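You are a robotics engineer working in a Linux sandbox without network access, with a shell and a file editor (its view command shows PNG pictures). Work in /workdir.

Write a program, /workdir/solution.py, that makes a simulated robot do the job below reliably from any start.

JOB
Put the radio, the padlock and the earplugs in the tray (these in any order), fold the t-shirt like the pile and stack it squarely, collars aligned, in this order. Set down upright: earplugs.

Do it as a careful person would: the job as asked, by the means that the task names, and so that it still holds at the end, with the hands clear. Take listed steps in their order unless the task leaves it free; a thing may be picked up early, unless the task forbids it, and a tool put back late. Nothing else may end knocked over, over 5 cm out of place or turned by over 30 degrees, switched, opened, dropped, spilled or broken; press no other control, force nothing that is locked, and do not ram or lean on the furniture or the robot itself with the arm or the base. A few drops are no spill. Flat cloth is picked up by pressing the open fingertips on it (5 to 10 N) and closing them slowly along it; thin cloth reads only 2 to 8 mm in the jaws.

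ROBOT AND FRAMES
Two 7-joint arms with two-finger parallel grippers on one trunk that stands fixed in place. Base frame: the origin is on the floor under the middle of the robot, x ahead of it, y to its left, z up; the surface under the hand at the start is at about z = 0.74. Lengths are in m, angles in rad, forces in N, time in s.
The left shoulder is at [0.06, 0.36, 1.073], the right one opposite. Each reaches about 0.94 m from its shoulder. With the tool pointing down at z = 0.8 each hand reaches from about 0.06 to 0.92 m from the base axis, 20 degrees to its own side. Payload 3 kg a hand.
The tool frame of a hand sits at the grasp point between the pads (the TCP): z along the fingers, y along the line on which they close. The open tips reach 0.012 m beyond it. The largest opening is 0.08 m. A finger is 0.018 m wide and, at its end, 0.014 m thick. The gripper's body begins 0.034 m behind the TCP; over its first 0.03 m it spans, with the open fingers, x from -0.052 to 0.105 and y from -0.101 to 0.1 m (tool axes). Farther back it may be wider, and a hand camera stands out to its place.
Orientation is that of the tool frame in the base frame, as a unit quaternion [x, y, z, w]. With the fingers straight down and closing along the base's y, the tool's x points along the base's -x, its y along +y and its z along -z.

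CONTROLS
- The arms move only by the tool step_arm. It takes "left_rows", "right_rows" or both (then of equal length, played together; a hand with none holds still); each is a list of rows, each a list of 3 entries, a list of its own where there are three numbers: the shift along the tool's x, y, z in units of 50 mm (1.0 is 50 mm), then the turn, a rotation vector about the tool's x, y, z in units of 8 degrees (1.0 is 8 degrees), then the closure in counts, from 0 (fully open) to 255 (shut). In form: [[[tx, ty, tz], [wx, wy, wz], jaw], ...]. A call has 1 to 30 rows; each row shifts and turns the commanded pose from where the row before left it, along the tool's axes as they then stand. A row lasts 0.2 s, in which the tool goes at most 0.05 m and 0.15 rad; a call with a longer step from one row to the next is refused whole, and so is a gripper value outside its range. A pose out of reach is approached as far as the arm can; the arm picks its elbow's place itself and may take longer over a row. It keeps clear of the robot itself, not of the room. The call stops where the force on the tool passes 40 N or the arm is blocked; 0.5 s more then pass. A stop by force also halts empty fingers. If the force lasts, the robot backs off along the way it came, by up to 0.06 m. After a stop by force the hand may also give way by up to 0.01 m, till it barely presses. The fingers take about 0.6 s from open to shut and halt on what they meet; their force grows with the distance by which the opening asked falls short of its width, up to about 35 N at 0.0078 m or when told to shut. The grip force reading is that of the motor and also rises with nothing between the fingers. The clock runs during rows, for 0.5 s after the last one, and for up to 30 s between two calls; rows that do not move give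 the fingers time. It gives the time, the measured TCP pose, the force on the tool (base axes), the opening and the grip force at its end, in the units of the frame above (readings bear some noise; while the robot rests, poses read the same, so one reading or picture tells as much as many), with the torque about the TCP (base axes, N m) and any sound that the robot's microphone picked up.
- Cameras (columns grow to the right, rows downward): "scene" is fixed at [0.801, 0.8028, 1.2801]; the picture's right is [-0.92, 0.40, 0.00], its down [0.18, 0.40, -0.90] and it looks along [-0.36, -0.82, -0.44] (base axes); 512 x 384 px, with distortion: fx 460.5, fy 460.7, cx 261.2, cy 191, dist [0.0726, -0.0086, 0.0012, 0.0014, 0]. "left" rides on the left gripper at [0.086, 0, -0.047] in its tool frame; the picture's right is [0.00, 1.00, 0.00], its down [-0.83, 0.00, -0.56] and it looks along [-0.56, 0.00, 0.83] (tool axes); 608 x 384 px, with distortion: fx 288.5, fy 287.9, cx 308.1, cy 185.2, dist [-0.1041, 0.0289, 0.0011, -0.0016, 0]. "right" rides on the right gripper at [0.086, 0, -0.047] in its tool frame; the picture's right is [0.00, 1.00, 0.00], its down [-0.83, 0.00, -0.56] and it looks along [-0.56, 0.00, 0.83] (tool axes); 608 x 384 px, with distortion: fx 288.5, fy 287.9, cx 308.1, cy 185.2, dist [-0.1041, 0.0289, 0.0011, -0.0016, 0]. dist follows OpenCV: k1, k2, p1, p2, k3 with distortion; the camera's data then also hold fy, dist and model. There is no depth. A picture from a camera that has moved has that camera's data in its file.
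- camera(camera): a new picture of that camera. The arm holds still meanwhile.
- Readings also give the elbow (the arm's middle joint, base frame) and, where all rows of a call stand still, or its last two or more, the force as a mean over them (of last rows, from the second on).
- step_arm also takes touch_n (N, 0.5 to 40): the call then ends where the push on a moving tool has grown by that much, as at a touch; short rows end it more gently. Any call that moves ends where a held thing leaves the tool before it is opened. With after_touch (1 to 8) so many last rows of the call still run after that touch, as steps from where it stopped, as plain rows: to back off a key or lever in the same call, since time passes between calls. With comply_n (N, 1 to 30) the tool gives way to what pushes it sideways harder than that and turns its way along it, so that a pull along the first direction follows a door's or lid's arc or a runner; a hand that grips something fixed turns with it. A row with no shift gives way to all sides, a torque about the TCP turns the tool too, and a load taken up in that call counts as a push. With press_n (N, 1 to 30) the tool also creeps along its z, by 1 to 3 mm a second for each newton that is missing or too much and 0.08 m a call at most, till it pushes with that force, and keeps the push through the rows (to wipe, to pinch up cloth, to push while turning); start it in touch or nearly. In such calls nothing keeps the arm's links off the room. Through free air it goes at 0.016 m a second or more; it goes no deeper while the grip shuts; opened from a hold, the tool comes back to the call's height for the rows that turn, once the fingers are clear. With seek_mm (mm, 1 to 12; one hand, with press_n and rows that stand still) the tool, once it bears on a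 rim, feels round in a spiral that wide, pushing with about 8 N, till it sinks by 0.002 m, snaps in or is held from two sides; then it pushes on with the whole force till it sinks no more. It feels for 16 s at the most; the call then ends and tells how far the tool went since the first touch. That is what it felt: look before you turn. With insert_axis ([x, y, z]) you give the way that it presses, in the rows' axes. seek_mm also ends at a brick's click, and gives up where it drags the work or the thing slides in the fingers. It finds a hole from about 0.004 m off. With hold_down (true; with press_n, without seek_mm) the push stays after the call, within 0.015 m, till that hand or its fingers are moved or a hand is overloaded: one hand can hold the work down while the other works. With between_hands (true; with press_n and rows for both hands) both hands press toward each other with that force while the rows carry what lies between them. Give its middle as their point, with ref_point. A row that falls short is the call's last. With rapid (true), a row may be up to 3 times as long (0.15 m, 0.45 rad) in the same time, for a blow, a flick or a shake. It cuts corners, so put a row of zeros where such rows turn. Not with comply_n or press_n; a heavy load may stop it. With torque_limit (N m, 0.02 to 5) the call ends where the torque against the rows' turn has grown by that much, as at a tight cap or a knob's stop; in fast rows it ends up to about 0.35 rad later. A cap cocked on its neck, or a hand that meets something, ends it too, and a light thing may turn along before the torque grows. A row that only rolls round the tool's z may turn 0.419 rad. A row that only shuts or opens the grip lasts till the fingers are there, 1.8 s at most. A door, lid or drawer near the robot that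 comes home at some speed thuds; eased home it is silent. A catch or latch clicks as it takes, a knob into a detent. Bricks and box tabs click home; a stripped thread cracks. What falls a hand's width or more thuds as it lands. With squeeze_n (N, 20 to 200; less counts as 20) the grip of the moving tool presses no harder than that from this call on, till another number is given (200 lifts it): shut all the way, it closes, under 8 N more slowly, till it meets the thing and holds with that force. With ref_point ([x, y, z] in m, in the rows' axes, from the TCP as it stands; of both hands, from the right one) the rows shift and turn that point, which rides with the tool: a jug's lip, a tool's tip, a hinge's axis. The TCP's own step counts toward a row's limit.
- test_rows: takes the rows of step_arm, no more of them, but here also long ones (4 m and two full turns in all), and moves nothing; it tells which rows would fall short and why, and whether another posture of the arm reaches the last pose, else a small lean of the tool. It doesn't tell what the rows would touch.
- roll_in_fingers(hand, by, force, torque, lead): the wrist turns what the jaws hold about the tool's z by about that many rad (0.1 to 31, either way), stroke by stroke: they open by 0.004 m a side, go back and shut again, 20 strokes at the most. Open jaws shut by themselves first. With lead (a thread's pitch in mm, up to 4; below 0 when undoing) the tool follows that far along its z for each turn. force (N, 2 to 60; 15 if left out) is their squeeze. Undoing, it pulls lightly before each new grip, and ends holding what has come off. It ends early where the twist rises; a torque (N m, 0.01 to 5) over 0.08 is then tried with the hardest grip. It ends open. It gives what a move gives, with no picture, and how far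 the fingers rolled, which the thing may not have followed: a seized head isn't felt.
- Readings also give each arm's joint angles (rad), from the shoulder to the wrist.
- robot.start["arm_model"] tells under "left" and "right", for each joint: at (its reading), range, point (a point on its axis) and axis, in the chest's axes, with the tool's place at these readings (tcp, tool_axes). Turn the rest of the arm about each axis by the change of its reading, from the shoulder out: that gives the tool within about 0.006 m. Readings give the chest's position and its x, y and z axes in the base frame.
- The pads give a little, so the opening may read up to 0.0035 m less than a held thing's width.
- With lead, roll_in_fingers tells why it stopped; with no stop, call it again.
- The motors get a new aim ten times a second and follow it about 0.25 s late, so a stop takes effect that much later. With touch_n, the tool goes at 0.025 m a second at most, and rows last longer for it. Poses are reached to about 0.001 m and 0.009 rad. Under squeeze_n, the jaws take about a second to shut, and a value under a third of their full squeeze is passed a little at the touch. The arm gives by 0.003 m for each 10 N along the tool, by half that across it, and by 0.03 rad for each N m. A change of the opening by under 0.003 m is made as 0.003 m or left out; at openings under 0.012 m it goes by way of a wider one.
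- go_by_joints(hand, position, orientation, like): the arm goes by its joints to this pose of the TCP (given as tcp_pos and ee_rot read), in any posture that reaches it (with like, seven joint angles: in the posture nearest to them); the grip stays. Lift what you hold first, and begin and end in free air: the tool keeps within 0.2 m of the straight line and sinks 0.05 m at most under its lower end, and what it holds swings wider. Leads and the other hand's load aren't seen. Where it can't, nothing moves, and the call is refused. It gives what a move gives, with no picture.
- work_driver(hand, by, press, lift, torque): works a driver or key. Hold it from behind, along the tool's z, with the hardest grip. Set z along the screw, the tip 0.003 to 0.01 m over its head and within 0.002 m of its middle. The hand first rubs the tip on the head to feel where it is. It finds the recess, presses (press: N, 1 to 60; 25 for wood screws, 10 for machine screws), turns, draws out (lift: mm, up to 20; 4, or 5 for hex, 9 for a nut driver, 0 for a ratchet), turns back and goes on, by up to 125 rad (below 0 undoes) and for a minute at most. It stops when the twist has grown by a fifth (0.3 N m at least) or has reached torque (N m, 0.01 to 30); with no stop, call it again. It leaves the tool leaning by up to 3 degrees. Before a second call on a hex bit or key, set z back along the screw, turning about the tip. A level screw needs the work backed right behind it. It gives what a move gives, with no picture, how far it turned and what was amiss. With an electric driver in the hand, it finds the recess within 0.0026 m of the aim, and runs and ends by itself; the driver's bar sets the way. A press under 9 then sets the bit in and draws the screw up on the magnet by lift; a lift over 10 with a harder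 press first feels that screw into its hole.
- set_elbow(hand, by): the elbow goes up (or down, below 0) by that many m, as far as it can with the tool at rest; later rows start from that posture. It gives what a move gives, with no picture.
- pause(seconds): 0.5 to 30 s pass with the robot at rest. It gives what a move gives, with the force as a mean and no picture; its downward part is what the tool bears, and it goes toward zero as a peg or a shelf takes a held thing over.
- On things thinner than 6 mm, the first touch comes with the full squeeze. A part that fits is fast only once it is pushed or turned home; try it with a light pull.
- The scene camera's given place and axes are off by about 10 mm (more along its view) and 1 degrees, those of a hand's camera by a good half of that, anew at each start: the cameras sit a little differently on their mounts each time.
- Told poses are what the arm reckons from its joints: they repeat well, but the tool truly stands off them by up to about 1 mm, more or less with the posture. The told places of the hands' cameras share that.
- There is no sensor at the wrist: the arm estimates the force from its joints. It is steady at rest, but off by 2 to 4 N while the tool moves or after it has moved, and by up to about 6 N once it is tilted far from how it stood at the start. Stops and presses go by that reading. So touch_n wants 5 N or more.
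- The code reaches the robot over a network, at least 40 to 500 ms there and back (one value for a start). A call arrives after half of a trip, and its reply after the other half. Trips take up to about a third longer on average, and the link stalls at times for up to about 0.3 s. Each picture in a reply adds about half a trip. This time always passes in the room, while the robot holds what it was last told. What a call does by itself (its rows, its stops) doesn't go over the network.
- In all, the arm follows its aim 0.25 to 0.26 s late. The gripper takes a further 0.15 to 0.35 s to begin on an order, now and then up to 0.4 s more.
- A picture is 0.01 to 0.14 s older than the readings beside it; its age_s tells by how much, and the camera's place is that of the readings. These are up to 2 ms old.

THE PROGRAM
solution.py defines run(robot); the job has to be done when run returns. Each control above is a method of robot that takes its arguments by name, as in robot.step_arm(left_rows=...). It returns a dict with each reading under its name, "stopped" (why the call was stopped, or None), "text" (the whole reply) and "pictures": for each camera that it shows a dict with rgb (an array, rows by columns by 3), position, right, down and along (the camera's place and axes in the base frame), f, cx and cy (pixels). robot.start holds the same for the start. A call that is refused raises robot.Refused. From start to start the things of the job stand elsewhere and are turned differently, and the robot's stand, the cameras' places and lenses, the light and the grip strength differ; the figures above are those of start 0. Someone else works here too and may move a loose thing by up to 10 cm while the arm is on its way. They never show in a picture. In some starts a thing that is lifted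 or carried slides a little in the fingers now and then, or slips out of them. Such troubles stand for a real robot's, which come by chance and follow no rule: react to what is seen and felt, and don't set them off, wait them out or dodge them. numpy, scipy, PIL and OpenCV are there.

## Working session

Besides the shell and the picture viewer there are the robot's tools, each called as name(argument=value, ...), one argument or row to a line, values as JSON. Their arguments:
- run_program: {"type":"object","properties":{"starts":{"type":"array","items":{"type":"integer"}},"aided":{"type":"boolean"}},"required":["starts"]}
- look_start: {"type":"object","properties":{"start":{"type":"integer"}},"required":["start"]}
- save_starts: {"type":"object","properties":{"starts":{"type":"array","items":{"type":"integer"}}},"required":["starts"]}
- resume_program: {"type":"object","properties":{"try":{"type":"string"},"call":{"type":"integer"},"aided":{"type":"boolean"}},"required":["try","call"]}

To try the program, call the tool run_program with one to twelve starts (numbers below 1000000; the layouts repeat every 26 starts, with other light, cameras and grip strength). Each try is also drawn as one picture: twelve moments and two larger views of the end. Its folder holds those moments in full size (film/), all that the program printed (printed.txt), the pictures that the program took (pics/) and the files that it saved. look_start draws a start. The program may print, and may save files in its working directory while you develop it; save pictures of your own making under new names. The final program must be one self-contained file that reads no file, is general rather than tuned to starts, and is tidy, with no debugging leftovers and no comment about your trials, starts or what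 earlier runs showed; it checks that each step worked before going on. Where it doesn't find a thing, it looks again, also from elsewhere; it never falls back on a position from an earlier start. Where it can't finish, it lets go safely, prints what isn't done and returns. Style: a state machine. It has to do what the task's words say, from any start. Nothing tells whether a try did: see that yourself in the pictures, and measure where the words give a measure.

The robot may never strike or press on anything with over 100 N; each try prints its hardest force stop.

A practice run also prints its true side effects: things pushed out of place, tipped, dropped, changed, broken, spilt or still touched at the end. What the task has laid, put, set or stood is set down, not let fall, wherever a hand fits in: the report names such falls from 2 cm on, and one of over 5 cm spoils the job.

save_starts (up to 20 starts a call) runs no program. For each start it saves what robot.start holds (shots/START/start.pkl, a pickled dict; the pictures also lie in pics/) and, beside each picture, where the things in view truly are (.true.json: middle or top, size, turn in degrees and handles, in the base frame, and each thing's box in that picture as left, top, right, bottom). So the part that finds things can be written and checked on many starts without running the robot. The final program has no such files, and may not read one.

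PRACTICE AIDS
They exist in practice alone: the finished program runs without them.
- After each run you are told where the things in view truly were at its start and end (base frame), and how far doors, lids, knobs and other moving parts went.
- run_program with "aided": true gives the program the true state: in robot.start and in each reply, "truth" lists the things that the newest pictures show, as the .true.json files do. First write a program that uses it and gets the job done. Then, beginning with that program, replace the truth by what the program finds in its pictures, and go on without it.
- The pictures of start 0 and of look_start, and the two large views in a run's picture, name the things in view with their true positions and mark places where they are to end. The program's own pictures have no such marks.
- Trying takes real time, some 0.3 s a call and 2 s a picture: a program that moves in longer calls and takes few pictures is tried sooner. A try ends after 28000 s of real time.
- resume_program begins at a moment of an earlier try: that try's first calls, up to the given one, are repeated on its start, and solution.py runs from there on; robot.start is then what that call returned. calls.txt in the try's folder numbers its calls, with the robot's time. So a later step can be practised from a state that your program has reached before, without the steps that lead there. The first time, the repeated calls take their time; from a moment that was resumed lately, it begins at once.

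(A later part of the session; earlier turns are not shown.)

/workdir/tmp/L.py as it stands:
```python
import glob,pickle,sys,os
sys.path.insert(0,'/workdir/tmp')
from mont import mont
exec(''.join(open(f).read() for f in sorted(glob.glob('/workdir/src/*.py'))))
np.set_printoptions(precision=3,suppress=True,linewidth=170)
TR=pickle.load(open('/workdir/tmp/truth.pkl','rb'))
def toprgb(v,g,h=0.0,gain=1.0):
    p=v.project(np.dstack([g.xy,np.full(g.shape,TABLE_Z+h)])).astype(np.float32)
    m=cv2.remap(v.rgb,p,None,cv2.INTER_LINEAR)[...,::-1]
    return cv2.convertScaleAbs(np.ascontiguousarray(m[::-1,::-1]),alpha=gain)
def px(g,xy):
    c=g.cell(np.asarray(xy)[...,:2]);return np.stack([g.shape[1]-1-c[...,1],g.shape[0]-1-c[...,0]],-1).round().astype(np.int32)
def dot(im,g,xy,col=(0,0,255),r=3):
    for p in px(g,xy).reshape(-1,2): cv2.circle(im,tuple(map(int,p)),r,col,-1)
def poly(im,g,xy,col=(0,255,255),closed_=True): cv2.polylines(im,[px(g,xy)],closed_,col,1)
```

run_program(
  starts=[12,19,9,8,0,2],
  aided=true,
)

```text
start 12: the program ran to its end; ended at 414 s after 200 calls; force stops 1, the hardest at 40 N; side effects: none; picture: runs/040_start12/film.png
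truly, at the start (base frame, m): radio middle [0.348, -0.288, 0.755], turned 147.0 degrees; shirt tray top [0.54, -0.4, 0.744], turned -90.0 degrees; padlock middle [0.351, -0.09, 0.75], turned 116.0 degrees; earplugs middle [0.404, 0.324, 0.762], turned -136.0 degrees; blue t-shirt middle [0.484, 0.048, 0.77], its own corners (two of the hem, then the upper outer ends) [[0.407, 0.071, 0.742], [0.472, 0.02, 0.744], [0.47, -0.037, 0.741], [0.432, 0.139, 0.741]], the middle of its top edge [0.583, 0.02, 0.749], 18% lying open; tray middle [0.54, -0.4, 0.76], turned -90.0 degrees; folded blue t-shirt middle [0.601, 0.466, 0.771], turned -88.0 degrees; folded blue t-shirt middle [0.61, 0.471, 0.75], turned -90.0 degrees
truly, at the end (base frame, m): radio middle [0.576, -0.409, 0.759], turned 180.0 degrees; shirt tray top [0.54, -0.4, 0.744], turned -90.0 degrees; padlock middle [0.495, -0.433, 0.754], turned 90.0 degrees; earplugs middle [0.496, -0.382, 0.766], turned 89.0 degrees; blue t-shirt middle [0.575, 0.473, 0.793], its own corners (two of the hem, then the upper outer ends) [[0.701, 0.493, 0.795], [0.702, 0.43, 0.791], [0.579, 0.457, 0.79], [0.551, 0.53, 0.796]], the middle of its top edge [0.68, 0.478, 0.787], 30% lying open; folded blue t-shirt middle [0.588, 0.458, 0.771], turned -89.0 degrees; tray middle [0.54, -0.4, 0.76], turned -90.0 degrees; folded blue t-shirt middle [0.593, 0.457, 0.75], turned -90.0 degrees; licence key case middle [0.47, 0.657, 0.748], turned 3.0 degrees
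truly, parts that move: brown mailer right inner wall turns from 90 (shut) to 0 (open) degrees: -0 at the start, -0 to -0 on the way, -0 at the end; brown mailer right wall top turns from 90 (shut) to 0 (open) degrees: -0 at the start, -0 to -0 on the way, -0 at the end; brown mailer right outer wall turns from 90 (shut) to 0 (open) degrees: -0 at the start, -0 to -0 on the way, -0 at the end; brown mailer right front ear turns from 90 (shut) to 0 (open) degrees: -0 at the start, -0 to -0 on the way, -0 at the end; brown mailer right back ear turns from 90 (shut) to 0 (open) degrees: 0 at the start, 0 to 0 on the way, 0 at the end
Done.

start 19: the program ran to its end; ended at 615 s after 544 calls; force stops 1, the hardest at 40 N; side effects: shirt pile tipped; shirt pile on the floor; shirt pile on the floor; shirt on the floor; shirt pile was pushed out of place; shirt pile was pushed out of place; picture: runs/040_start19/film.png
truly, at the start (base frame, m): radio middle [0.583, -0.29, 0.755], turned 11.0 degrees; shirt tray top [0.79, -0.35, 0.744], turned -90.0 degrees; padlock middle [0.719, -0.164, 0.75], turned -28.0 degrees; earplugs middle [0.602, 0.357, 0.762], turned 65.0 degrees; blue t-shirt middle [0.759, 0.129, 0.77], its own corners (two of the hem, then the upper outer ends) [[0.689, 0.168, 0.742], [0.742, 0.104, 0.744], [0.727, 0.049, 0.741], [0.727, 0.229, 0.741]], the middle of its top edge [0.85, 0.082, 0.749], 18% lying open
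truly, at the end (base frame, m): radio middle [0.83, -0.357, 0.759], turned -1.0 degrees; shirt tray top [0.79, -0.35, 0.744], turned -90.0 degrees; padlock middle [0.744, -0.382, 0.754], turned -90.0 degrees; earplugs middle [0.745, -0.328, 0.766], turned 109.0 degrees; blue t-shirt middle [0.375, -0.001, 0.022], its own corners (two of the hem, then the upper outer ends) [[0.499, -0.025, 0.002], [0.407, 0.102, 0.001], [0.346, -0.005, 0.012], [0.365, -0.069, 0.001]], the middle of its top edge [0.3, -0.066, 0.017], 27% lying open
truly, parts that move: brown mailer right inner wall turns from 90 (shut) to 0 (open) degrees: -0 at the start, -0 to -0 on the way, -0 at the end; brown mailer right wall top turns from 90 (shut) to 0 (open) degrees: -0 at the start, -0 to -0 on the way, -0 at the end; brown mailer right lid wing turns from 90 (shut) to 0 (open) degrees: 0 at the start, 0 to 0 on the way, 0 at the end; brown mailer right back ear turns from 90 (shut) to 0 (open) degrees: 0 at the start, 0 to 0 on the way, 0 at the end; brown mailer right outer wall turns from 90 (shut) to 0 (open) degrees: -0 at the start, -0 to -0 on the way, -0 at the end; brown mailer right front ear turns from 90 (shut) to 0 (open) degrees: -0 at the start, -0 to -0 on the way, -0 at the end
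ad_shirt: the t-shirt is not in view
read_shirt: the t-shirt is not in view
read_shirt: the t-shirt is not in view
read_shirt: the t-shirt is not in view
read_shirt: the t-shirt is not in view
read_shirt: the t-shirt is not in view
read_shirt: the t-shirt is not in view
read_shirt: the t-shirt is not in view
read_shirt: the t-shirt is not in view
read_shirt: the t-shirt is not in view
read_shirt: the t-shirt is not in view
read_shirt: the t-shirt is not in view
read_shirt: the t-shirt is not in view
read_shirt: the t-shirt is not in view
read_shirt: the t-shirt is not in view
read_shirt: the t-shirt is not in view
read_shirt: the t-shirt is not in view
read_shirt: the t-shirt is not in view
read_shirt: the t-shirt is not in view
read_shirt: the t-shirt is not in view
read_shirt: the t-shirt is not in view
read_shirt: the t-shirt is not in view
read_shirt: the t-shirt is not in view
read_shirt: the t-shirt is not in view
read_shirt: the t-shirt is not in view
read_shirt: the t-shirt is not in view
read_shirt: the t-shirt is not in view
read_shirt: the t-shirt is not in view
read_shirt: the t-shirt is not in view
read_shirt: the t-shirt is not in view
read_shirt: the t-shirt is not in view
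read_shirt: the t-shirt is not in view
read_shirt: the t-shirt is not in view
read_shirt: the t-shirt is not in view
read_shirt: the t-shirt is not in view
read_shirt: the t-shirt is not in view
read_shirt: the t-shirt is not in view
read_shirt: the t-shirt is not in view
read_shirt: the t-shirt is not in view
read_shirt: the t-shirt is not in view
read_shirt: the t-shirt is not in view
read_shirt: the t-shirt is not in view
read_shirt: the t-shirt is not in view
read_shirt: the t-shirt is not in view
read_shirt: the t-shirt is not in view
read_shirt: the t-shirt is not in view
read_shirt: the t-shirt is not in view
read_shirt: the t-shirt is not in view
read_shirt: the t-shirt is not in view
read_shirt: the t-shirt is not in view
read_shirt: the t-shirt is not in view
read_shirt: the t-shirt is not in view
read_shirt: the t-shirt is not in view
read_shirt: the t-shirt is not in view
read_shirt: the t-shirt is not in view
read_shirt: the t-shirt is not in view
read_shirt: the t-shirt is not in view
read_shirt: the t-shirt is not in view
read_shirt: the t-shirt is not in view
read_shirt: the t-shirt is not in view
read_shirt: the t-shirt is not in view
read_shirt: the t-shirt is not in view
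read_shirt: the t-shirt is not in view
Not done: the t-shirt not folded and stacked

start 9: the program ran to its end; ended at 381 s after 237 calls; force stops 2, the hardest at 40 N; side effects: shirt on the floor; picture: runs/040_start9/film.png
truly, at the start (base frame, m): radio middle [0.457, -0.486, 0.755], turned -180.0 degrees; shirt tray top [0.69, -0.65, 0.744], turned -90.0 degrees; padlock middle [0.575, -0.361, 0.75], turned 135.0 degrees; earplugs middle [0.562, -0.021, 0.762], turned 49.0 degrees; blue t-shirt middle [0.667, -0.166, 0.77], its own corners (two of the hem, then the upper outer ends) [[0.601, -0.119, 0.742], [0.646, -0.188, 0.744], [0.625, -0.241, 0.741], [0.647, -0.063, 0.741]], the middle of its top edge [0.75, -0.224, 0.749], 18% lying open; folded blue t-shirt middle [0.685, 0.224, 0.771], turned -92.0 degrees; folded blue t-shirt middle [0.694, 0.225, 0.75], turned -95.0 degrees
truly, at the end (base frame, m): radio middle [0.728, -0.654, 0.759], turned 180.0 degrees; shirt tray top [0.69, -0.65, 0.744], turned -90.0 degrees; padlock middle [0.643, -0.689, 0.754], turned -179.0 degrees; earplugs middle [0.642, -0.587, 0.766], turned 4.0 degrees; blue t-shirt middle [0.279, -0.144, 0.028], its own corners (two of the hem, then the upper outer ends) [[0.326, -0.279, 0.002], [0.294, 0.0, 0.005], [0.249, -0.138, 0.008], [0.219, -0.246, 0.015]], the middle of its top edge [0.241, -0.147, 0.008], 21% lying open
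truly, parts that move: brown mailer right inner wall turns from 90 (shut) to 0 (open) degrees: -0 at the start, -0 to -0 on the way, -0 at the end; brown mailer right front ear turns from 90 (shut) to 0 (open) degrees: -0 at the start, -0 to -0 on the way, -0 at the end; brown mailer right wall top turns from 90 (shut) to 0 (open) degrees: -0 at the start, -0 to -0 on the way, -0 at the end; brown mailer right outer wall turns from 90 (shut) to 0 (open) degrees: -0 at the start, -0 to -0 on the way, -0 at the end; brown mailer right back ear turns from 90 (shut) to 0 (open) degrees: 0 at the start, 0 to 0 on the way, 0 at the end
shake_out: the cloth left the fingers
line_up: the t-shirt is not in view
read_shirt: the t-shirt is not in view
read_shirt: the t-shirt is not in view
read_shirt: the t-shirt is not in view
read_shirt: the t-shirt is not in view
read_shirt: the t-shirt is not in view
read_shirt: the t-shirt is not in view
read_shirt: the t-shirt is not in view
read_shirt: the t-shirt is not in view
read_shirt: the t-shirt is not in view
read_shirt: the t-shirt is not in view
read_shirt: the t-shirt is not in view
read_shirt: the t-shirt is not in view
read_shirt: the t-shirt is not in view
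read_shirt: the t-shirt is not in view
read_shirt: the t-shirt is not in view
read_shirt: the t-shirt is not in view
read_shirt: the t-shirt is not in view
read_shirt: the t-shirt is not in view
Not done: the t-shirt not folded and stacked

start 8: the program ran to its end; ended at 371 s after 333 calls; force stops 0; side effects: shirt on the floor; picture: runs/040_start8/film.png
truly, at the start (base frame, m): radio middle [0.657, -0.236, 0.755], turned -119.0 degrees; shirt tray top [0.74, -0.45, 0.744], turned -90.0 degrees; padlock middle [0.571, -0.345, 0.75], turned 58.0 degrees; earplugs middle [0.588, 0.127, 0.762], turned 14.0 degrees; blue t-shirt middle [0.723, -0.021, 0.77], its own corners (two of the hem, then the upper outer ends) [[0.645, -0.004, 0.742], [0.714, -0.049, 0.744], [0.716, -0.107, 0.741], [0.664, 0.066, 0.741]], the middle of its top edge [0.823, -0.04, 0.749], 18% lying open; folded blue t-shirt middle [0.752, 0.402, 0.771], turned -90.0 degrees; folded blue t-shirt middle [0.76, 0.405, 0.75], turned -92.0 degrees; tray middle [0.74, -0.45, 0.76], turned -90.0 degrees
truly, at the end (base frame, m): radio middle [0.78, -0.463, 0.759], turned 1.0 degrees; shirt tray top [0.74, -0.45, 0.744], turned -90.0 degrees; padlock middle [0.692, -0.486, 0.754], turned 90.0 degrees; earplugs middle [0.696, -0.432, 0.766], turned 14.0 degrees; blue t-shirt middle [0.32, 0.012, 0.021], its own corners (two of the hem, then the upper outer ends) [[0.361, -0.069, 0.002], [0.461, 0.022, 0.002], [0.288, 0.064, 0.001], [0.267, 0.039, 0.009]], the middle of its top edge [0.218, 0.12, 0.022], 32% lying open
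ad_shirt: the t-shirt is not in view
read_shirt: the t-shirt is not in view
read_shirt: the t-shirt is not in view
read_shirt: the t-shirt is not in view
read_shirt: the t-shirt is not in view
read_shirt: the t-shirt is not in view
read_shirt: the t-shirt is not in view
read_shirt: the t-shirt is not in view
read_shirt: the t-shirt is not in view
read_shirt: the t-shirt is not in view
read_shirt: the t-shirt is not in view
read_shirt: the t-shirt is not in view
read_shirt: the t-shirt is not in view
read_shirt: the t-shirt is not in view
read_shirt: the t-shirt is not in view
read_shirt: the t-shirt is not in view
read_shirt: the t-shirt is not in view
read_shirt: the t-shirt is not in view
read_shirt: the t-shirt is not in view
read_shirt: the t-shirt is not in view
read_shirt: the t-shirt is not in view
read_shirt: the t-shirt is not in view
read_shirt: the t-shirt is not in view
read_shirt: the t-shirt is not in view
read_shirt: the t-shirt is not in view
read_shirt: the t-shirt is not in view
read_shirt: the t-shirt is not in view
read_shirt: the t-shirt is not in view
read_shirt: the t-shirt is not in view
read_shirt: the t-shirt is not in view
read_shirt: the t-shirt is not in view
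read_shirt: the t-shirt is not in view
read_shirt: the t-shirt is not in view
read_shirt: the t-shirt is not in view
read_shirt: the t-shirt is not in view
read_shirt: the t-shirt is not in view
read_shirt: the t-shirt is not in view
read_shirt: the t-shirt is not in view
read_shirt: the t-shirt is not in view
read_shirt: the t-shirt is not in view
read_shirt: the t-shirt is not in view
read_shirt: the t-shirt is not in view
read_shirt: the t-shirt is not in view
read_shirt: the t-shirt is not in view
read_shirt: the t-shirt is not in view
read_shirt: the t-shirt is not in view
read_shirt: the t-shirt is not in view
read_shirt: the t-shirt is not in view
read_shirt: the t-shirt is not in view
read_shirt: the t-shirt is not in view
read_shirt: the t-shirt is not in view
read_shirt: the t-shirt is not in view
read_shirt: the t-shirt is not in view
read_shirt: the t-shirt is not in view
read_shirt: the t-shirt is not in view
read_shirt: the t-shirt is not in view
read_shirt: the t-shirt is not in view
read_shirt: the t-shirt is not in view
read_shirt: the t-shirt is not in view
read_shirt: the t-shirt is not in view
read_shirt: the t-shirt is not in view
read_shirt: the t-shirt is not in view
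read_shirt: the t-shirt is not in view
Not done: the t-shirt not folded and stacked

start 0: the program ran to its end; ended at 550 s after 510 calls; force stops 1, the hardest at 40 N; side effects: shirt on the floor; picture: runs/040_start0/film.png
truly, at the start (base frame, m): radio middle [0.536, -0.379, 0.755], turned -14.0 degrees; shirt tray top [0.74, -0.4, 0.744], turned -90.0 degrees; padlock middle [0.516, -0.151, 0.75], turned 160.0 degrees; earplugs middle [0.525, 0.301, 0.762], turned 152.0 degrees; blue t-shirt middle [0.75, 0.031, 0.77], its own corners (two of the hem, then the upper outer ends) [[0.67, 0.021, 0.742], [0.75, 0.001, 0.744], [0.771, -0.053, 0.741], [0.665, 0.093, 0.741]], the middle of its top edge [0.851, 0.046, 0.749], 18% lying open; tray middle [0.74, -0.4, 0.76], turned -90.0 degrees
truly, at the end (base frame, m): radio middle [0.779, -0.411, 0.759], turned -1.0 degrees; shirt tray top [0.74, -0.4, 0.744], turned -90.0 degrees; padlock middle [0.693, -0.442, 0.754], turned 179.0 degrees; earplugs middle [0.692, -0.338, 0.766], turned 16.0 degrees; blue t-shirt middle [0.417, -0.041, 0.021], its own corners (two of the hem, then the upper outer ends) [[0.525, -0.068, 0.001], [0.511, 0.091, 0.002], [0.436, -0.046, 0.007], [0.434, -0.088, 0.031]], the middle of its top edge [0.372, -0.049, 0.002], 29% lying open; folded blue t-shirt middle [0.784, 0.349, 0.771], turned -68.0 degrees; folded blue t-shirt middle [0.791, 0.36, 0.75], turned -70.0 degrees
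truly, parts that move: brown mailer right front ear turns from 90 (shut) to 0 (open) degrees: -0 at the start, -0 to -0 on the way, -0 at the end; brown mailer right inner wall turns from 90 (shut) to 0 (open) degrees: -0 at the start, -0 to -0 on the way, -0 at the end; brown mailer right wall top turns from 90 (shut) to 0 (open) degrees: -0 at the start, -0 to -0 on the way, -0 at the end
ad_shirt: the t-shirt is not in view
read_shirt: the t-shirt is not in view
read_shirt: the t-shirt is not in view
read_shirt: the t-shirt is not in view
read_shirt: the t-shirt is not in view
read_shirt: the t-shirt is not in view
read_shirt: the t-shirt is not in view
read_shirt: the t-shirt is not in view
read_shirt: the t-shirt is not in view
read_shirt: the t-shirt is not in view
read_shirt: the t-shirt is not in view
read_shirt: the t-shirt is not in view
read_shirt: the t-shirt is not in view
read_shirt: the t-shirt is not in view
read_shirt: the t-shirt is not in view
read_shirt: the t-shirt is not in view
read_shirt: the t-shirt is not in view
read_shirt: the t-shirt is not in view
read_shirt: the t-shirt is not in view
read_shirt: the t-shirt is not in view
read_shirt: the t-shirt is not in view
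read_shirt: the t-shirt is not in view
read_shirt: the t-shirt is not in view
read_shirt: the t-shirt is not in view
read_shirt: the t-shirt is not in view
read_shirt: the t-shirt is not in view
read_shirt: the t-shirt is not in view
read_shirt: the t-shirt is not in view
read_shirt: the t-shirt is not in view
read_shirt: the t-shirt is not in view
read_shirt: the t-shirt is not in view
read_shirt: the t-shirt is not in view
read_shirt: the t-shirt is not in view
read_shirt: the t-shirt is not in view
read_shirt: the t-shirt is not in view
read_shirt: the t-shirt is not in view
read_shirt: the t-shirt is not in view
read_shirt: the t-shirt is not in view
read_shirt: the t-shirt is not in view
read_shirt: the t-shirt is not in view
read_shirt: the t-shirt is not in view
read_shirt: the t-shirt is not in view
read_shirt: the t-shirt is not in view
read_shirt: the t-shirt is not in view
read_shirt: the t-shirt is not in view
read_shirt: the t-shirt is not in view
read_shirt: the t-shirt is not in view
read_shirt: the t-shirt is not in view
read_shirt: the t-shirt is not in view
read_shirt: the t-shirt is not in view
read_shirt: the t-shirt is not in view
read_shirt: the t-shirt is not in view
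read_shirt: the t-shirt is not in view
read_shirt: the t-shirt is not in view
read_shirt: the t-shirt is not in view
read_shirt: the t-shirt is not in view
read_shirt: the t-shirt is not in view
read_shirt: the t-shirt is not in view
read_shirt: the t-shirt is not in view
read_shirt: the t-shirt is not in view
read_shirt: the t-shirt is not in view
read_shirt: the t-shirt is not in view
read_shirt: the t-shirt is not in view
Not done: the t-shirt not folded and stacked

start 2: the program ran to its end; ended at 437 s after 236 calls; force stops 0; side effects: none; picture: runs/040_start2/film.png
truly, at the start (base frame, m): radio middle [0.503, -0.216, 0.755], turned -70.0 degrees; shirt tray top [0.69, -0.4, 0.744], turned -90.0 degrees; padlock middle [0.439, -0.355, 0.75], turned -92.0 degrees; earplugs middle [0.474, 0.27, 0.762], turned -19.0 degrees; blue t-shirt middle [0.631, 0.039, 0.77], its own corners (two of the hem, then the upper outer ends) [[0.553, 0.058, 0.742], [0.62, 0.01, 0.744], [0.62, -0.047, 0.741], [0.575, 0.127, 0.741]], the middle of its top edge [0.731, 0.015, 0.749], 18% lying open; tray middle [0.69, -0.4, 0.76], turned -90.0 degrees; folded blue t-shirt middle [0.688, 0.446, 0.771], turned -106.0 degrees; folded blue t-shirt middle [0.697, 0.445, 0.75], turned -108.0 degrees
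truly, at the end (base frame, m): radio middle [0.709, -0.425, 0.759], turned -88.0 degrees; shirt tray top [0.69, -0.4, 0.744], turned -90.0 degrees; padlock middle [0.735, -0.356, 0.754], turned -179.0 degrees; earplugs middle [0.653, -0.342, 0.766], turned -153.0 degrees; blue t-shirt middle [0.655, 0.012, 0.753], its own corners (two of the hem, then the upper outer ends) [[0.534, 0.076, 0.742], [0.814, 0.224, 0.76], [0.613, 0.112, 0.741], [0.769, -0.244, 0.743]], the middle of its top edge [0.536, -0.122, 0.743], 42% lying open; tray middle [0.69, -0.4, 0.76], turned -90.0 degrees; folded blue t-shirt middle [0.688, 0.446, 0.771], turned -106.0 degrees; folded blue t-shirt middle [0.697, 0.445, 0.75], turned -108.0 degrees
truly, parts that move: brown mailer right inner wall turns from 90 (shut) to 0 (open) degrees: -0 at the start, -0 to -0 on the way, -0 at the end; brown mailer right front ear turns from 90 (shut) to 0 (open) degrees: -0 at the start, -0 to -0 on the way, -0 at the end; brown mailer right wall top turns from 90 (shut) to 0 (open) degrees: -0 at the start, -0 to -0 on the way, -0 at the end; brown mailer right outer wall turns from 90 (shut) to 0 (open) degrees: -0 at the start, -0 to -0 on the way, -0 at the end
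pick_item: the radio is not in the grip
line_up: the folded t-shirt has lost its shape
Not done: the t-shirt not folded and stacked
```

```bash
cd /workdir; for s in 12 19 9 8 0 2; do echo "=== $s"; grep -E "^STATE|TROUBLE" runs/040_start$s/log.txt | grep -v "not in view" | awk '{ if ($1=="STATE") printf "%s%s ", $2, $4; else printf "\n  %s\n", $0 }' | sed 's/.*check_item#[0-9]* choose_item#[0-9]* read_shirt/read_shirt/' | cut -c1-900; echo; done
```

```text
=== 12
read_shirt#56 tow_tip#62 take_second#69 open_out#74 read_shirt#77 shake_out#81 read_shirt#88 fold_side#92 read_shirt#97 fold_side#101 read_shirt#106 fold_side#110 read_shirt#115 fold_side#119 read_shirt#124 shift_shirt#128 read_shirt#134 fold_half#137 line_up#149 slide_packet#154 line_up#160 push_pile#165 line_up#170 stack#174 check_stack#183 return_pile#186 return_pile#193 return_pile#200 

=== 19
survey#0 choose_item#14 pick_item#14 place_item#20 check_item#26 choose_item#27 pick_item#27 place_item#34 
  TROUBLE place_item the padlock did not arrive line 1517
check_item#37 choose_item#38 pick_item#38 place_item#45 
  TROUBLE place_item the padlock did not arrive line 1517
read_shirt#92 tow_tip#98 tow_tip#108 take_second#116 open_out#121 read_shirt#124 shake_out#128 read_shirt#135 fold_side#139 read_shirt#144 fold_side#148 read_shirt#153 shift_shirt#157 read_shirt#163 fold_side#166 read_shirt#171 fold_side#175 read_shirt#184 shift_shirt#188 read_shirt#194 fold_half#197 line_up#209 pull_pile#212 line_up#218 pull_pile#220 line_up#226 pull_pile#228 line_up#234 pull_pile#236 line_up#242 pull_pile#244 line_up#250 pull_pile#252 line_up#257 
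  TROUBLE line_up the pile does not show as it should line 1912
read_shirt#259 read_shirt#262 read_shirt#265 read_shirt#268 read_shirt#271 read_shirt#274 read_shirt#277 read_shirt#280 read_shirt#283 read_shirt#286 read_shirt#289 read_shirt#292 read_shirt#295 read_shirt#298 read_shirt#301 read_shirt#304 read_shirt#307 read_shirt#310 read_shirt#313 read_shirt#316 read_shirt#319 read_shirt#322 read_shirt#325 read_shirt#328 read_shirt#331 read_shirt#334 read_shirt#337 read_shirt#340 read_shirt#343 read_shirt#346 read_shirt#349 read_shirt#352 read_shirt#355 read_shirt#358 read_shirt#361 read_shirt#364 read_shirt#367 read_shirt#370 read_shirt#373 read_shirt#376 read_shirt#379 read_shirt#382 read_shirt#385 read_shirt#388 read_shirt#391 read_shirt#394 read_shirt#397 read_shirt#400 read_shirt#403 read_shirt#406 read_shirt#409 read_shirt#412 read_shirt#415 read_shirt#418 read_shirt#421 read_shirt#424 read_shirt#427 read_shirt#430 read_shirt#433 read_shirt#436 

=== 9
read_shirt#55 tow_tip#60 take_second#67 open_out#72 read_shirt#75 shake_out#79 
  TROUBLE shake_out the cloth left the fingers line 1714
hoist#84 take_second#88 open_out#93 read_shirt#96 take_pair#100 open_out#103 read_shirt#106 shake_out#110 read_shirt#117 fold_side#121 read_shirt#126 fold_side#130 read_shirt#135 fold_side#139 read_shirt#144 fold_side#148 read_shirt#153 shift_shirt#157 read_shirt#163 fold_half#166 line_up#178 read_shirt#183 read_shirt#186 read_shirt#189 read_shirt#192 read_shirt#195 read_shirt#198 read_shirt#201 read_shirt#204 read_shirt#207 read_shirt#210 read_shirt#213 read_shirt#216 read_shirt#219 read_shirt#222 read_shirt#225 read_shirt#228 read_shirt#231 read_shirt#234 

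=== 8
read_shirt#55 tow_tip#61 take_second#68 open_out#73 read_shirt#76 shake_out#80 read_shirt#87 fold_side#91 read_shirt#96 fold_side#100 read_shirt#105 fold_side#109 read_shirt#114 shift_shirt#118 read_shirt#124 fold_half#127 line_up#139 read_shirt#144 read_shirt#147 read_shirt#150 read_shirt#153 read_shirt#156 read_shirt#159 read_shirt#162 read_shirt#165 read_shirt#168 read_shirt#171 read_shirt#174 read_shirt#177 read_shirt#180 read_shirt#183 read_shirt#186 read_shirt#189 read_shirt#192 read_shirt#195 read_shirt#198 read_shirt#201 read_shirt#204 read_shirt#207 read_shirt#210 read_shirt#213 read_shirt#216 read_shirt#219 read_shirt#222 read_shirt#225 read_shirt#228 read_shirt#231 read_shirt#234 read_shirt#237 read_shirt#240 read_shirt#243 read_shirt#246 read_shirt#249 read_shirt#252 read_shirt#255 read_shirt#258 read_shirt#261 read_shirt#264 read_shirt#267 read_shirt#270 read_shirt#273 read_

=== 0
read_shirt#56 tow_tip#62 take_second#69 open_out#74 read_shirt#77 shake_out#81 read_shirt#88 fold_side#92 read_shirt#97 fold_side#101 read_shirt#106 fold_side#110 read_shirt#115 fold_side#119 read_shirt#124 shift_shirt#128 read_shirt#134 fold_half#137 line_up#153 pull_pile#156 line_up#162 read_shirt#166 read_shirt#169 read_shirt#172 read_shirt#175 read_shirt#178 read_shirt#181 read_shirt#184 read_shirt#187 read_shirt#190 read_shirt#193 read_shirt#196 read_shirt#199 read_shirt#202 read_shirt#205 read_shirt#208 read_shirt#211 read_shirt#214 read_shirt#217 read_shirt#220 read_shirt#223 read_shirt#226 read_shirt#229 read_shirt#232 read_shirt#235 read_shirt#238 read_shirt#241 read_shirt#244 read_shirt#247 read_shirt#250 read_shirt#253 read_shirt#256 read_shirt#259 read_shirt#262 read_shirt#265 read_shirt#268 read_shirt#271 read_shirt#274 read_shirt#277 read_shirt#280 read_shirt#283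 read_shirt

=== 2
survey#0 choose_item#14 pick_item#14 
  TROUBLE pick_item the radio is not in the grip line 1499
read_shirt#77 tow_tip#82 take_second#89 open_out#94 read_shirt#97 shake_out#101 read_shirt#108 fold_side#112 read_shirt#117 fold_side#121 read_shirt#126 fold_side#130 read_shirt#135 fold_side#139 read_shirt#144 shift_shirt#148 read_shirt#154 fold_half#157 line_up#169 
  TROUBLE line_up the folded t-shirt has lost its shape line 1917
read_shirt#174 shift_shirt#177 read_shirt#183 shift_shirt#186 read_shirt#192 take_tip#195 hoist#199 take_second#202 open_out#207 read_shirt#210 take_pair#214 open_out#221 read_shirt#224 take_pair#228 open_out#231 
```

```bash
cd /workdir && cat tmp/V.py tmp/lg.sh tmp/S.py tmp/M.py tmp/z1.py
```

```text
from S import *
# V.py cols size run[:states] ... : top views of each look of the shirt (two views merged)
cols,size=int(sys.argv[1]),int(sys.argv[2]); ims=[]
for a in sys.argv[3:]:
    r,*f=a.split(':'); S=[x for x in shots(r) if x['hand']!='scene' and x['state'] in ('read_shirt','line_up','check_stack','stack','fold_side','fold_half')]
    groups=[]
    for x in S:
        if groups and x['n']==groups[-1][-1]['n']+1 and x['hand']!=groups[-1][-1]['hand']: groups[-1].append(x)
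        else: groups.append([x])
    idx=range(len(groups))
    if f: idx=[i for p in f[0].split(',') for i in (list(idx)[slice(*[int(q) if q else None for q in p.split('..')])] if '..' in p else [list(idx)[int(p)]])]
    for i in idx:
        G=groups[i]; t=G[-1]['truth'].get('blue t-shirt'); c=np.array(t['centre'][:2])
        small=t['lies_open']<0.4; h=t["centre"][2]-TABLE_Z+(0.012 if small else 0)
        half=0.19 if small else 0.29
        g=Grid.around(c,half-1e-6,2*half/size)
        V=[view(x) for x in G]; im=toprgb(V[0],g,h)
        if len(V)>1:
            other=toprgb(V[1],g,h).astype(float); ok=[v.top(g,h).seen[::-1,::-1] for v in V]
            both=ok[0]&ok[1]
            if both.sum()>100: other*=im[both].mean(0)/other[both].mean(0)
            use=(ok[1]&(~ok[0]|(g.xy[::-1,::-1,1]<c[1]-0.0)))
            im[use]=other.clip(0,255)[use]
        im=cv2.convertScaleAbs(im,alpha=150/max(40,np.median(im[size//3:-size//3,size//3:-size//3,0]))*1.15)
        dot(im,g,np.array(t['own_corners']+[t['neck']]),(0,0,255),2)
        p=G[-1]['truth'].get('folded blue t-shirt')
        if p and small: poly(im,g,rectangle(np.array(p['centre'][:2]),math.radians(p['yaw']+90),(0.122,0.1075)))
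        cv2.putText(im,f"{r[4:]} {i} #{G[0]['n']} {G[0]['state']}",(3,12),0,0.45,(0,0,0),1); ims.append(im[:size,:size])
while len(ims)%cols: ims.append(np.zeros_like(ims[0]))
cv2.imwrite('tmp/a.png',np.vstack([np.hstack(ims[i:i+cols]) for i in range(0,len(ims),cols)]))
#!/bin/bash
# lg.sh run from-state : compact log
sed -n "/STATE $2/,\$p" runs/$1/log.txt | grep -v " look " | sed -e 's/ step / /; s/{.rapid.: True}/R/; s/the commanded pose.*//; s/  */ /g; s/\. / /g; s/\.\]/]/g' | cut -c1-${3:-190}
from L import *
import zlib
def shots(run):
    out=[]
    with open(f'/workdir/runs/{run}/shots.pkl','rb') as f:
        while True:
            try: out.append(pickle.load(f))
            except EOFError: break
    return out
def rgb(s): return cv2.imdecode(s['png'],cv2.IMREAD_COLOR)
def view(s):
    v=View(dict(s['pic'],rgb=rgb(s)),s['hand'],s['gap'])
    v.mount(s['mount']); v.clear=np.unpackbits(s['clear'])[:v.clear.size].reshape(v.clear.shape)>0
    return v
def unplain(o):
    if isinstance(o, Counter): return o
    if isinstance(o, dict):
        if "__kind__" in o: return [k for k in ITEMS if k.name == o["__kind__"]][0]
        d = {k: unplain(v) for k, v in o.items() if k != "__class__"}
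        if "__class__" in o:
            if o["__class__"] not in globals(): return None
            x = object.__new__(globals()[o["__class__"]]); x.__dict__.update(d); return x
        return d
    if isinstance(o, (list, tuple)): return type(o)(unplain(v) for v in o)
    return o
def job(run,n=None):
    fs=sorted(glob.glob(f'/workdir/runs/{run}/state_*.pkl'),key=lambda f:int(f.split('_')[-1][:-4]))
    f=fs[-1] if n is None else [x for x in fs if int(x.split('_')[-1][:-4])<=n][-1]
    return unplain(pickle.loads(zlib.decompress(open(f,'rb').read()))[1])
if __name__=='__main__':
    # S.py out cols scale run:idx,idx ...
    ims=[];labs=[]
    for a in sys.argv[4:]:
        r,i=a.split(':');S=shots(r)
        if i[0].isalpha(): i=','.join(str(k) for k,x in enumerate(S) if x['state'] in i.split(',') or x['state']+'/'+x['hand'][0] in i.split(',')) or '9999'
        idx=range(*[int(x) if x else len(S) for x in i.split('..')]) if '..' in i else map(int,i.split(','))
        for k in idx:
            if k<len(S): ims.append(rgb(S[k])[...,::-1].copy());labs.append(f"{r[4:]} {k} #{S[k]['n']} {S[k]['state']} {S[k]['hand'][0]}")
    mont(ims,sys.argv[1],int(sys.argv[2]),float(sys.argv[3]),labs)
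def marked(x,scale=1.0,gain=1.6):
    im=cv2.convertScaleAbs(rgb(x)[...,::-1].copy(),alpha=gain);im=cv2.resize(im,None,fx=scale,fy=scale,interpolation=cv2.INTER_CUBIC)
    if x['hand']!='scene':
        t=x['truth']['blue t-shirt'];v=view(x)
        for p,n in zip(v.project(np.array(t['own_corners']+[t['neck']]))*scale,('H1','H2','B','A','N')):
            cv2.circle(im,tuple(map(int,p)),3,(0,0,255),-1);cv2.putText(im,n,(int(p[0])+4,int(p[1])),0,0.5,(0,255,255),1)
    return im
from S import *
# M.py cols scale run:idx,idx ...  (marked with truth)
ims=[];labs=[]
for a in sys.argv[3:]:
    r,i=a.split(':');S=shots(r)
    if i[0].isalpha(): i=','.join(str(k) for k,x in enumerate(S) if x['state'] in i.split(',') or x['state']+'/'+x['hand'][0] in i.split(',')) or '9999'
    idx=range(*[int(x) if x else len(S) for x in i.split('..')]) if '..' in i else map(int,i.split(','))
    for k in idx:
        if k<len(S):
            x=S[k]
            ims.append(marked(x,1.0,1.4) if 'blue t-shirt' in x['truth'] else cv2.convertScaleAbs(rgb(x)[...,::-1].copy(),alpha=1.4));labs.append(f"{r[4:]} {k} #{x['n']} {x['state']} {x['hand'][0]}")
mont(ims,'tmp/a.png',int(sys.argv[1]),float(sys.argv[2]),labs)
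from S import *
S=shots(sys.argv[1]); ims=[]
for i in sys.argv[2:]:
    x=S[int(i)]; im=rgb(x)[...,::-1]
    print(i,x['hand'],x['n'],x['state'])
    im=cv2.resize(im,None,fx=1.6,fy=1.6,interpolation=cv2.INTER_CUBIC); im=cv2.convertScaleAbs(im,alpha=1.3 if x['hand']=='scene' else 1)
    ims.append(cv2.copyMakeBorder(im,0,0,0,973-im.shape[1],0))
if len(ims)%2: ims.append(ims[0]*0)
cv2.imwrite('tmp/a.png',np.vstack([np.hstack(ims[i:i+2]) for i in range(0,len(ims),2)]))
```

```bash
cd /workdir && for s in 8 9 0 19 2 12; do echo "=== $s"; n=$(grep -n "STATE fold_half" runs/040_start$s/log.txt | head -1 | cut -d: -f1); sed -n "$((n-2)),$((n+20))p" runs/040_start$s/log.txt | grep -v " look " | sed -e 's/ step / /; s/{.rapid.: True}/R/; s/the commanded pose.*//; s/  */ /g; s/\. / /g; s/\.\]/]/g; s/array//g' | cut -c1-210 | awk '/STATE line_up/{f=1} !f'; done
```

```text
=== 8
 SHIRT -> fold_half [[0.425, -0.041, -0.086], [0.41, 0.03, -0.054], [0.72, 0.077, 0.024], [0.677, -0.022, 0.016], [0.811, 0.012, 0.004]] open 0.45 top 0.772 c [0.603, 0.012] PILE [([0.752, 0.402], -90.0), ([0.7
 area 0.0744 sheet (([0.584, 0.01 ]), ([0.473, 0.352]), 0.006) packet None pile (([0.743, 0.395]), ([0.217, 0.195]), np.float64(-0.033)) goal -0.0 False
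STATE fold_half after #127 cpu 21.2
 #128 [241.7|1154] n=7 R l:[0.794 0.098 0.803] g30.4 F[-1 1 2] r:[ 0.79 -0.075 0.802] g30.2 F[1 1 2] 
 #129 [243.4|1171] n=2 l:[0.795 0.098 0.759] g30.4 F[-1 -0 2] r:[ 0.789 -0.077 0.76 ] g30.2 F[1 1 1] 
 #130 [246.2|1229] n=11 {'press_n': 7} l:[0.785 0.09 0.757] g3.6 F[0 2 6] r:[ 0.779 -0.068 0.758] g2.6 F[ 1 -0 7] 
 #131 [250.7|1289] n=19 l:[0.388 0.089 0.77 ] g3.6 F[-1 1 1] r:[ 0.398 -0.077 0.771] g2.3 F[ 1 2 -0] 
 #132 [251.9|1309] n=3 l:[0.388 0.089 0.773] g29.6 F[-1 0 0] r:[ 0.398 -0.077 0.774] g30.4 F[0 1 0] 
 #133 [253.3|1320] n=4 l:[0.388 0.09 0.91 ] g29.6 F[-1 -1 1] r:[ 0.398 -0.077 0.909] g30.4 F[-0 0 -2] 
 #134 [255.6|1338] go_b n= {'hand': 'right'} l:[0.388 0.089 0.91 ] g29.6 F[-1 -0 2] r:[ 0.42 -0.4 1.08] g30.4 F[0 1 0] 
 #135 [257.5|1351] n=5 R l:[0.525 0.01 0.809] g80.1 F[0 0 2] 
 #136 [258.5|1359] n=2 l:[0.524 0.009 0.768] g80.1 F[0 1 2] 
 #137 [259.3|1365] n=1 {'touch_n': 7} l:[0.525 0.01 0.762] g80.1 F[-1 0 2] 
 #138 [261.7|1381] n=9 {'press_n': 5} l:[0.663 0.01 0.754] g80.1 F[-1 2 0] 
 #139 [262.9|1391] n=3 l:[0.662 0.01 0.878] g80.1 F[-0 1 0] 
=== 9
 SHIRT -> fold_half [[0.358, -0.184, -0.078], [0.365, -0.093, -0.079], [0.643, -0.092, 0.024], [0.637, -0.203, 0.02], [0.756, -0.131, 0.002]] open 0.44 top 0.784 c [0.549, -0.132] PILE [([0.685, 0.224], -92.0),
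 area 0.073 sheet (([ 0.522, -0.134]), ([0.473, 0.352]), 0.018) packet None pile (([0.677, 0.222]), ([0.219, 0.198]), np.float64(-0.076)) goal -0.0 False
STATE fold_half after #166 cpu 22.5
 #167 [317.6|1768] n=7 R l:[ 0.741 -0.044 0.801] g30.2 F[-1 -2 -0] r:[ 0.739 -0.21 0.801] g29.8 F[0 1 0] 
 #168 [318.6|1771] n=2 l:[ 0.741 -0.042 0.762] g30.2 F[ 0 -1 -0] r:[ 0.739 -0.212 0.762] g29.8 F[0 1 2] 
 #169 [321.4|1798] n=11 {'press_n': 7} l:[ 0.731 -0.052 0.758] g3.6 F[-1 2 7] r:[ 0.728 -0.203 0.757] g2.1 F[-0 0 7] 
 #170 [327.1|1853] n=21 l:[ 0.327 -0.06 0.77 ] g3.6 F[-2 1 1] r:[ 0.339 -0.222 0.77 ] g2.1 F[-0 0 1] 
 #171 [328.3|1868] n=3 l:[ 0.328 -0.06 0.775] g30.4 F[-1 -0 1] r:[ 0.339 -0.222 0.773] g30.0 F[ 1 -0 -0] 
 #172 [330.6|1881] n=4 l:[ 0.329 -0.06 0.91 ] g30.4 F[-1 -1 -1] r:[ 0.34 -0.222 0.91 ] g30.0 F[ 1 0 -0] 
 #173 [332.8|1894] go_b n= {'hand': 'right'} l:[ 0.329 -0.06 0.91 ] g30.4 F[-1 -1 -0] r:[ 0.421 -0.4 1.08 ] g30.0 F[-0 1 -0] 
 #174 [335.1|1906] n=5 R l:[ 0.473 -0.131 0.808] g79.6 F[-0 -0 -0] 
 #175 [336.1|1911] n=2 l:[ 0.475 -0.132 0.768] g79.6 F[ 0 -0 2] 
 #176 [337.0|1915] n=1 {'touch_n': 7} l:[ 0.474 -0.132 0.762] g79.6 F[ 0 -0 2] 
 #177 [339.5|1927] n=9 {'press_n': 5} l:[ 0.588 -0.132 0.752] g79.8 F[ 1 -1 1] stopped in row 9 (left hand): the force on the tool passed its limit a
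 #178 [340.7|1932] n=3 l:[ 0.586 -0.132 0.878] g79.6 F[1 1 1] 
=== 0
 SHIRT -> fold_half [[0.394, -0.072, -0.05], [0.413, 0.006, -0.043], [0.699, -0.058, 0.007], [0.693, -0.064, 0.016], [0.822, -0.034, 0.002]] open 0.47 top 0.773 c [0.611, -0.047] PILE [([0.784, 0.327], -72.0), 
 area 0.0783 sheet (([ 0.588, -0.042]), ([0.48 , 0.352]), 0.031) packet None pile (([0.772, 0.32 ]), ([0.218, 0.197]), np.float64(0.289)) goal -0.0 False
STATE fold_half after #137 cpu 20.3
 #138 [259.6|1244] n=7 R l:[0.802 0.053 0.801] g30.4 F[-0 1 -0] r:[ 0.789 -0.137 0.801] g30.0 F[0 0 1] 
 #139 [260.8|1250] n=2 l:[0.802 0.052 0.762] g30.4 F[ 0 1 -1] r:[ 0.787 -0.138 0.762] g30.0 F[0 0 1] 
 #140 [263.7|1282] n=11 {'press_n': 7} l:[0.792 0.043 0.757] g3.8 F[0 1 8] r:[ 0.776 -0.13 0.758] g0.4 F[ 1 -1 8] 
 #141 [264.8|1291] n=2 r:[ 0.775 -0.13 0.776] g0.4 F[1 1 1] 
 #142 [266.4|1305] n=2 R r:[ 0.788 -0.139 0.78 ] g39.3 F[1 1 1] 
 #143 [267.4|1315] n=1 r:[ 0.788 -0.138 0.763] g39.3 F[0 0 1] 
 #144 [270.4|1343] n=11 {'press_n': 8} r:[ 0.773 -0.127 0.757] g4.4 F[ 0 -1 8] 
 #145 [275.2|1400] n=20 l:[0.388 0.046 0.766] g3.6 F[ 0 -0 -2] r:[ 0.408 -0.138 0.77 ] g4.4 F[-1 0 2] 
 #146 [276.6|1422] n=3 l:[0.388 0.045 0.77 ] g30.6 F[ 2 -0 -1] r:[ 0.408 -0.138 0.774] g30.4 F[-0 -1 1] 
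 #147 [278.3|1441] n=4 l:[0.388 0.045 0.91 ] g30.6 F[-1 1 -2] r:[ 0.408 -0.138 0.91 ] g30.4 F[0 0 1] 
 #148 [280.7|1444] go_b n= {'hand': 'right'} l:[0.388 0.045 0.91 ] g30.6 F[-0 1 -2] r:[ 0.42 -0.4 1.08] g30.4 F[-0 -0 2] 
 #149 [283.2|1447] n=5 R l:[ 0.528 -0.047 0.807] g80.0 F[-1 1 -2] 
 #150 [284.3|1448] n=2 l:[ 0.528 -0.047 0.769] g80.0 F[ 0 0 -1] 
 #151 [285.2|1449] n=1 {'touch_n': 7} l:[ 0.527 -0.048 0.761] g80.0 F[ 0 1 -1] 
 #152 [287.1|1451] n=9 {'press_n': 5} l:[ 0.557 -0.049 0.752] g80.0 F[1 1 1] stopped in row 6 (left hand): the force on the tool passed its limit a
 #153 [288.5|1453] n=3 l:[ 0.556 -0.049 0.878] g80.0 F[-0 0 -2] 
=== 19
 SHIRT -> fold_half [[0.466, -0.048, -0.125], [0.475, 0.041, -0.105], [0.694, 0.024, 0.007], [0.678, -0.029, 0.02], [0.82, 0.012, 0.002]] open 0.41 top 0.777 c [0.615, 0.012] PILE [([0.847, 0.517], -76.0), ([0.
 area 0.0678 sheet (([0.589, 0.011]), ([0.471, 0.352]), 0.02) packet None pile (([0.831, 0.509]), ([0.221, 0.194]), np.float64(0.197)) goal -0.0 False
STATE fold_half after #197 cpu 24.0
 #198 [341.9|1520] n=7 R l:[0.798 0.104 0.8 ] g30.4 F[ 2 -0 -2] r:[ 0.796 -0.068 0.8 ] g29.4 F[-0 -2 3] 
 #199 [342.9|1526] n=2 l:[0.797 0.102 0.762] g30.4 F[ 2 0 -1] r:[ 0.794 -0.067 0.762] g29.4 F[ 1 -1 3] 
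 #200 [346.2|1555] n=11 {'press_n': 7} l:[0.787 0.093 0.758] g3.5 F[3 2 7] r:[ 0.784 -0.058 0.758] g3.5 F[ 1 -1 7] 
 #201 [350.8|1596] n=20 l:[0.436 0.087 0.77 ] g3.5 F[ 2 1 -2] r:[ 0.448 -0.072 0.77 ] g3.2 F[-2 -0 1] 
 #202 [352.0|1611] n=3 l:[0.437 0.088 0.774] g30.4 F[ 2 1 -2] r:[ 0.448 -0.072 0.775] g30.4 F[-2 0 -0] 
 #203 [353.4|1623] n=4 l:[0.437 0.089 0.91 ] g30.4 F[ 2 1 -2] r:[ 0.448 -0.071 0.91 ] g30.4 F[ 0 -0 -0] 
 #204 [355.4|1626] go_b n= {'hand': 'right'} l:[0.437 0.088 0.91 ] g30.4 F[ 2 1 -2] r:[ 0.42 -0.32 1.08] g30.4 F[ 0 -0 -0] 
 #205 [357.2|1628] n=5 R l:[0.574 0.012 0.808] g80.0 F[ 3 1 -2] 
 #206 [358.2|1629] n=2 l:[0.573 0.012 0.769] g80.0 F[ 1 0 -1] 
 #207 [359.1|1630] n=1 {'touch_n': 7} l:[0.574 0.012 0.761] g80.0 F[ 1 1 -0] 
 #208 [360.9|1633] n=9 {'press_n': 5} l:[0.606 0.011 0.753] g80.0 F[ 2 1 -1] stopped in row 6 (left hand): the force on the tool passed its limit a
 #209 [362.2|1634] n=3 l:[0.605 0.01 0.878] g80.0 F[ 1 1 -2] 
=== 2
 SHIRT -> fold_half [[0.367, -0.043, -0.02], [0.371, 0.007, 0.006], [0.707, 0.084, 0.027], [0.674, 0.001, 0.014], [0.811, 0.001, 0.002]] open 0.5 top 0.776 c [0.591, 0.006] PILE [([0.688, 0.446], -106.0), ([0.6
 area 0.0849 sheet (([0.571, 0 ]), ([0.487, 0.352]), 0.01) packet None pile (([0.679, 0.444]), ([0.222, 0.198]), np.float64(-0.299)) goal -0.0 False
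STATE fold_half after #157 cpu 24.2
 #158 [272.3|1299] n=8 R l:[0.786 0.095 0.799] g29.9 F[-1 -1 2] r:[ 0.785 -0.079 0.8 ] g29.6 F[-0 -3 -2] 
 #159 [273.4|1305] n=2 l:[0.786 0.093 0.762] g29.9 F[-2 -1 0] r:[ 0.786 -0.079 0.762] g29.6 F[-1 -3 -2] 
 #160 [276.2|1335] n=11 {'press_n': 7} l:[0.774 0.084 0.757] g3.6 F[0 1 7] r:[ 0.775 -0.07 0.757] g3.2 F[ 1 -3 8] 
 #161 [280.9|1385] n=20 l:[0.352 0.076 0.77 ] g3.6 F[-1 0 2] r:[ 0.362 -0.09 0.77 ] g3.2 F[-0 -2 -1] 
 #162 [282.2|1402] n=3 l:[0.353 0.076 0.774] g30.4 F[-1 0 0] r:[ 0.363 -0.09 0.774] g30.3 F[-0 -2 -1] 
 #163 [283.7|1422] n=4 l:[0.353 0.076 0.91 ] g30.4 F[0 2 0] r:[ 0.363 -0.09 0.91 ] g30.3 F[-1 -2 -1] 
 #164 [286.0|1439] go_b n= {'hand': 'right'} l:[0.353 0.076 0.91 ] g30.4 F[-2 1 1] r:[ 0.42 -0.4 1.08] g30.3 F[-1 -2 -1] 
 #165 [287.9|1440] n=5 R l:[0.496 0.004 0.808] g80.1 F[-1 -0 1] 
 #166 [289.0|1444] n=2 l:[0.496 0.003 0.768] g80.1 F[-1 0 2] 
 #167 [289.9|1453] n=1 {'touch_n': 7} l:[0.496 0.004 0.763] g80.1 F[-1 0 4] 
 #168 [292.2|1472] n=8 {'press_n': 5} l:[0.613 0.004 0.757] g80.1 F[ 0 -0 1] 
 #169 [293.6|1484] n=3 l:[0.612 0.004 0.879] g80.1 F[-1 1 0] 
=== 12
 SHIRT -> fold_half [[0.216, -0.028, -0.048], [0.217, 0.037, -0.045], [0.507, 0.044, 0.015], [0.51, -0.019, 0.014], [0.644, 0.014, 0.002]] open 0.5 top 0.777 c [0.426, 0.011] PILE [([0.601, 0.466], -88.0), ([0.
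 area 0.0827 sheet (([0.413, 0.007]), ([0.478, 0.352]), 0.042) packet None pile (([0.595, 0.461]), ([0.22 , 0.199]), np.float64(0.015)) goal -0.0 False
STATE fold_half after #137 cpu 20.8
 #138 [283.1|1343] n=7 R l:[0.61 0.118 0.799] g29.9 F[-0 0 -2] r:[ 0.618 -0.075 0.8 ] g29.9 F[ 0 -1 -1] 
 #139 [284.4|1347] n=2 l:[0.612 0.116 0.762] g29.9 F[-1 1 -1] r:[ 0.619 -0.077 0.762] g29.9 F[-1 1 1] 
 #140 [287.4|1379] n=11 {'press_n': 7} l:[0.602 0.106 0.757] g4.0 F[0 3 7] r:[ 0.608 -0.068 0.758] g2.9 F[ 1 -2 7] 
 #141 [293.5|1451] n=20 l:[0.204 0.09 0.771] g3.8 F[-1 -1 -0] r:[ 0.218 -0.094 0.767] g2.5 F[-1 0 1] 
 #142 [294.9|1463] n=3 l:[0.204 0.09 0.775] g29.9 F[0 0 0] r:[ 0.218 -0.093 0.772] g29.5 F[ 0 -0 -1] 
 #143 [296.9|1478] n=4 l:[0.203 0.091 0.91 ] g29.9 F[-1 1 -1] r:[ 0.217 -0.094 0.909] g29.5 F[-0 -0 -1] 
 #144 [299.8|1494] go_b n= {'hand': 'right'} l:[0.204 0.09 0.91 ] g29.9 F[-1 -0 -0] r:[ 0.42 -0.401 1.08 ] g29.5 F[-0 0 0] 
 #145 [301.8|1497] n=5 R l:[0.338 0.006 0.809] g79.9 F[-0 -1 -2] 
 #146 [303.1|1503] n=2 l:[0.337 0.007 0.768] g79.9 F[-1 0 1] 
 #147 [304.1|1515] n=1 {'touch_n': 7} l:[0.338 0.005 0.763] g79.7 F[-1 2 3] 
 #148 [306.7|1547] n=9 {'press_n': 5} l:[0.463 0.006 0.761] g79.7 F[-1 2 3] 
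 #149 [308.1|1557] n=3 l:[0.464 0.005 0.876] g79.9 F[ 2 1 -1] 
```

```bash
cd /workdir && export PYTHONPATH=$PYTHONPATH:tmp && grep -n "look" runs/040_start2/log.txt | sed -n '30,60p' | tr '\n' ';' ; python3 tmp/V.py 4 400 040_start2:6..11 040_start12:6..13
```

```text
148:  #111 look left shot 29;149:  #112 look right shot 30;161:  #120 look left shot 31;162:  #121 look right shot 32;174:  #129 look left shot 33;175:  #130 look right shot 34;187:  #138 look left shot 35;188:  #139 look right shot 36;200:  #147 look left shot 37;201:  #148 look right shot 38;213:  #156 look left shot 39;214:  #157 look right shot 40;233:  #172 look left shot 41;235:  #174 look left shot 42;241:  #176 look left shot 43;242:  #177 look right shot 44;254:  #185 look left shot 45;255:  #186 look right shot 46;267:  #194 look left shot 47;268:  #195 look right shot 48;282:  #204 look left shot 49;293:  #213 look left shot 50;294:  #214 look right shot 51;312:  #227 look left shot 52;313:  #228 look right shot 53;
```

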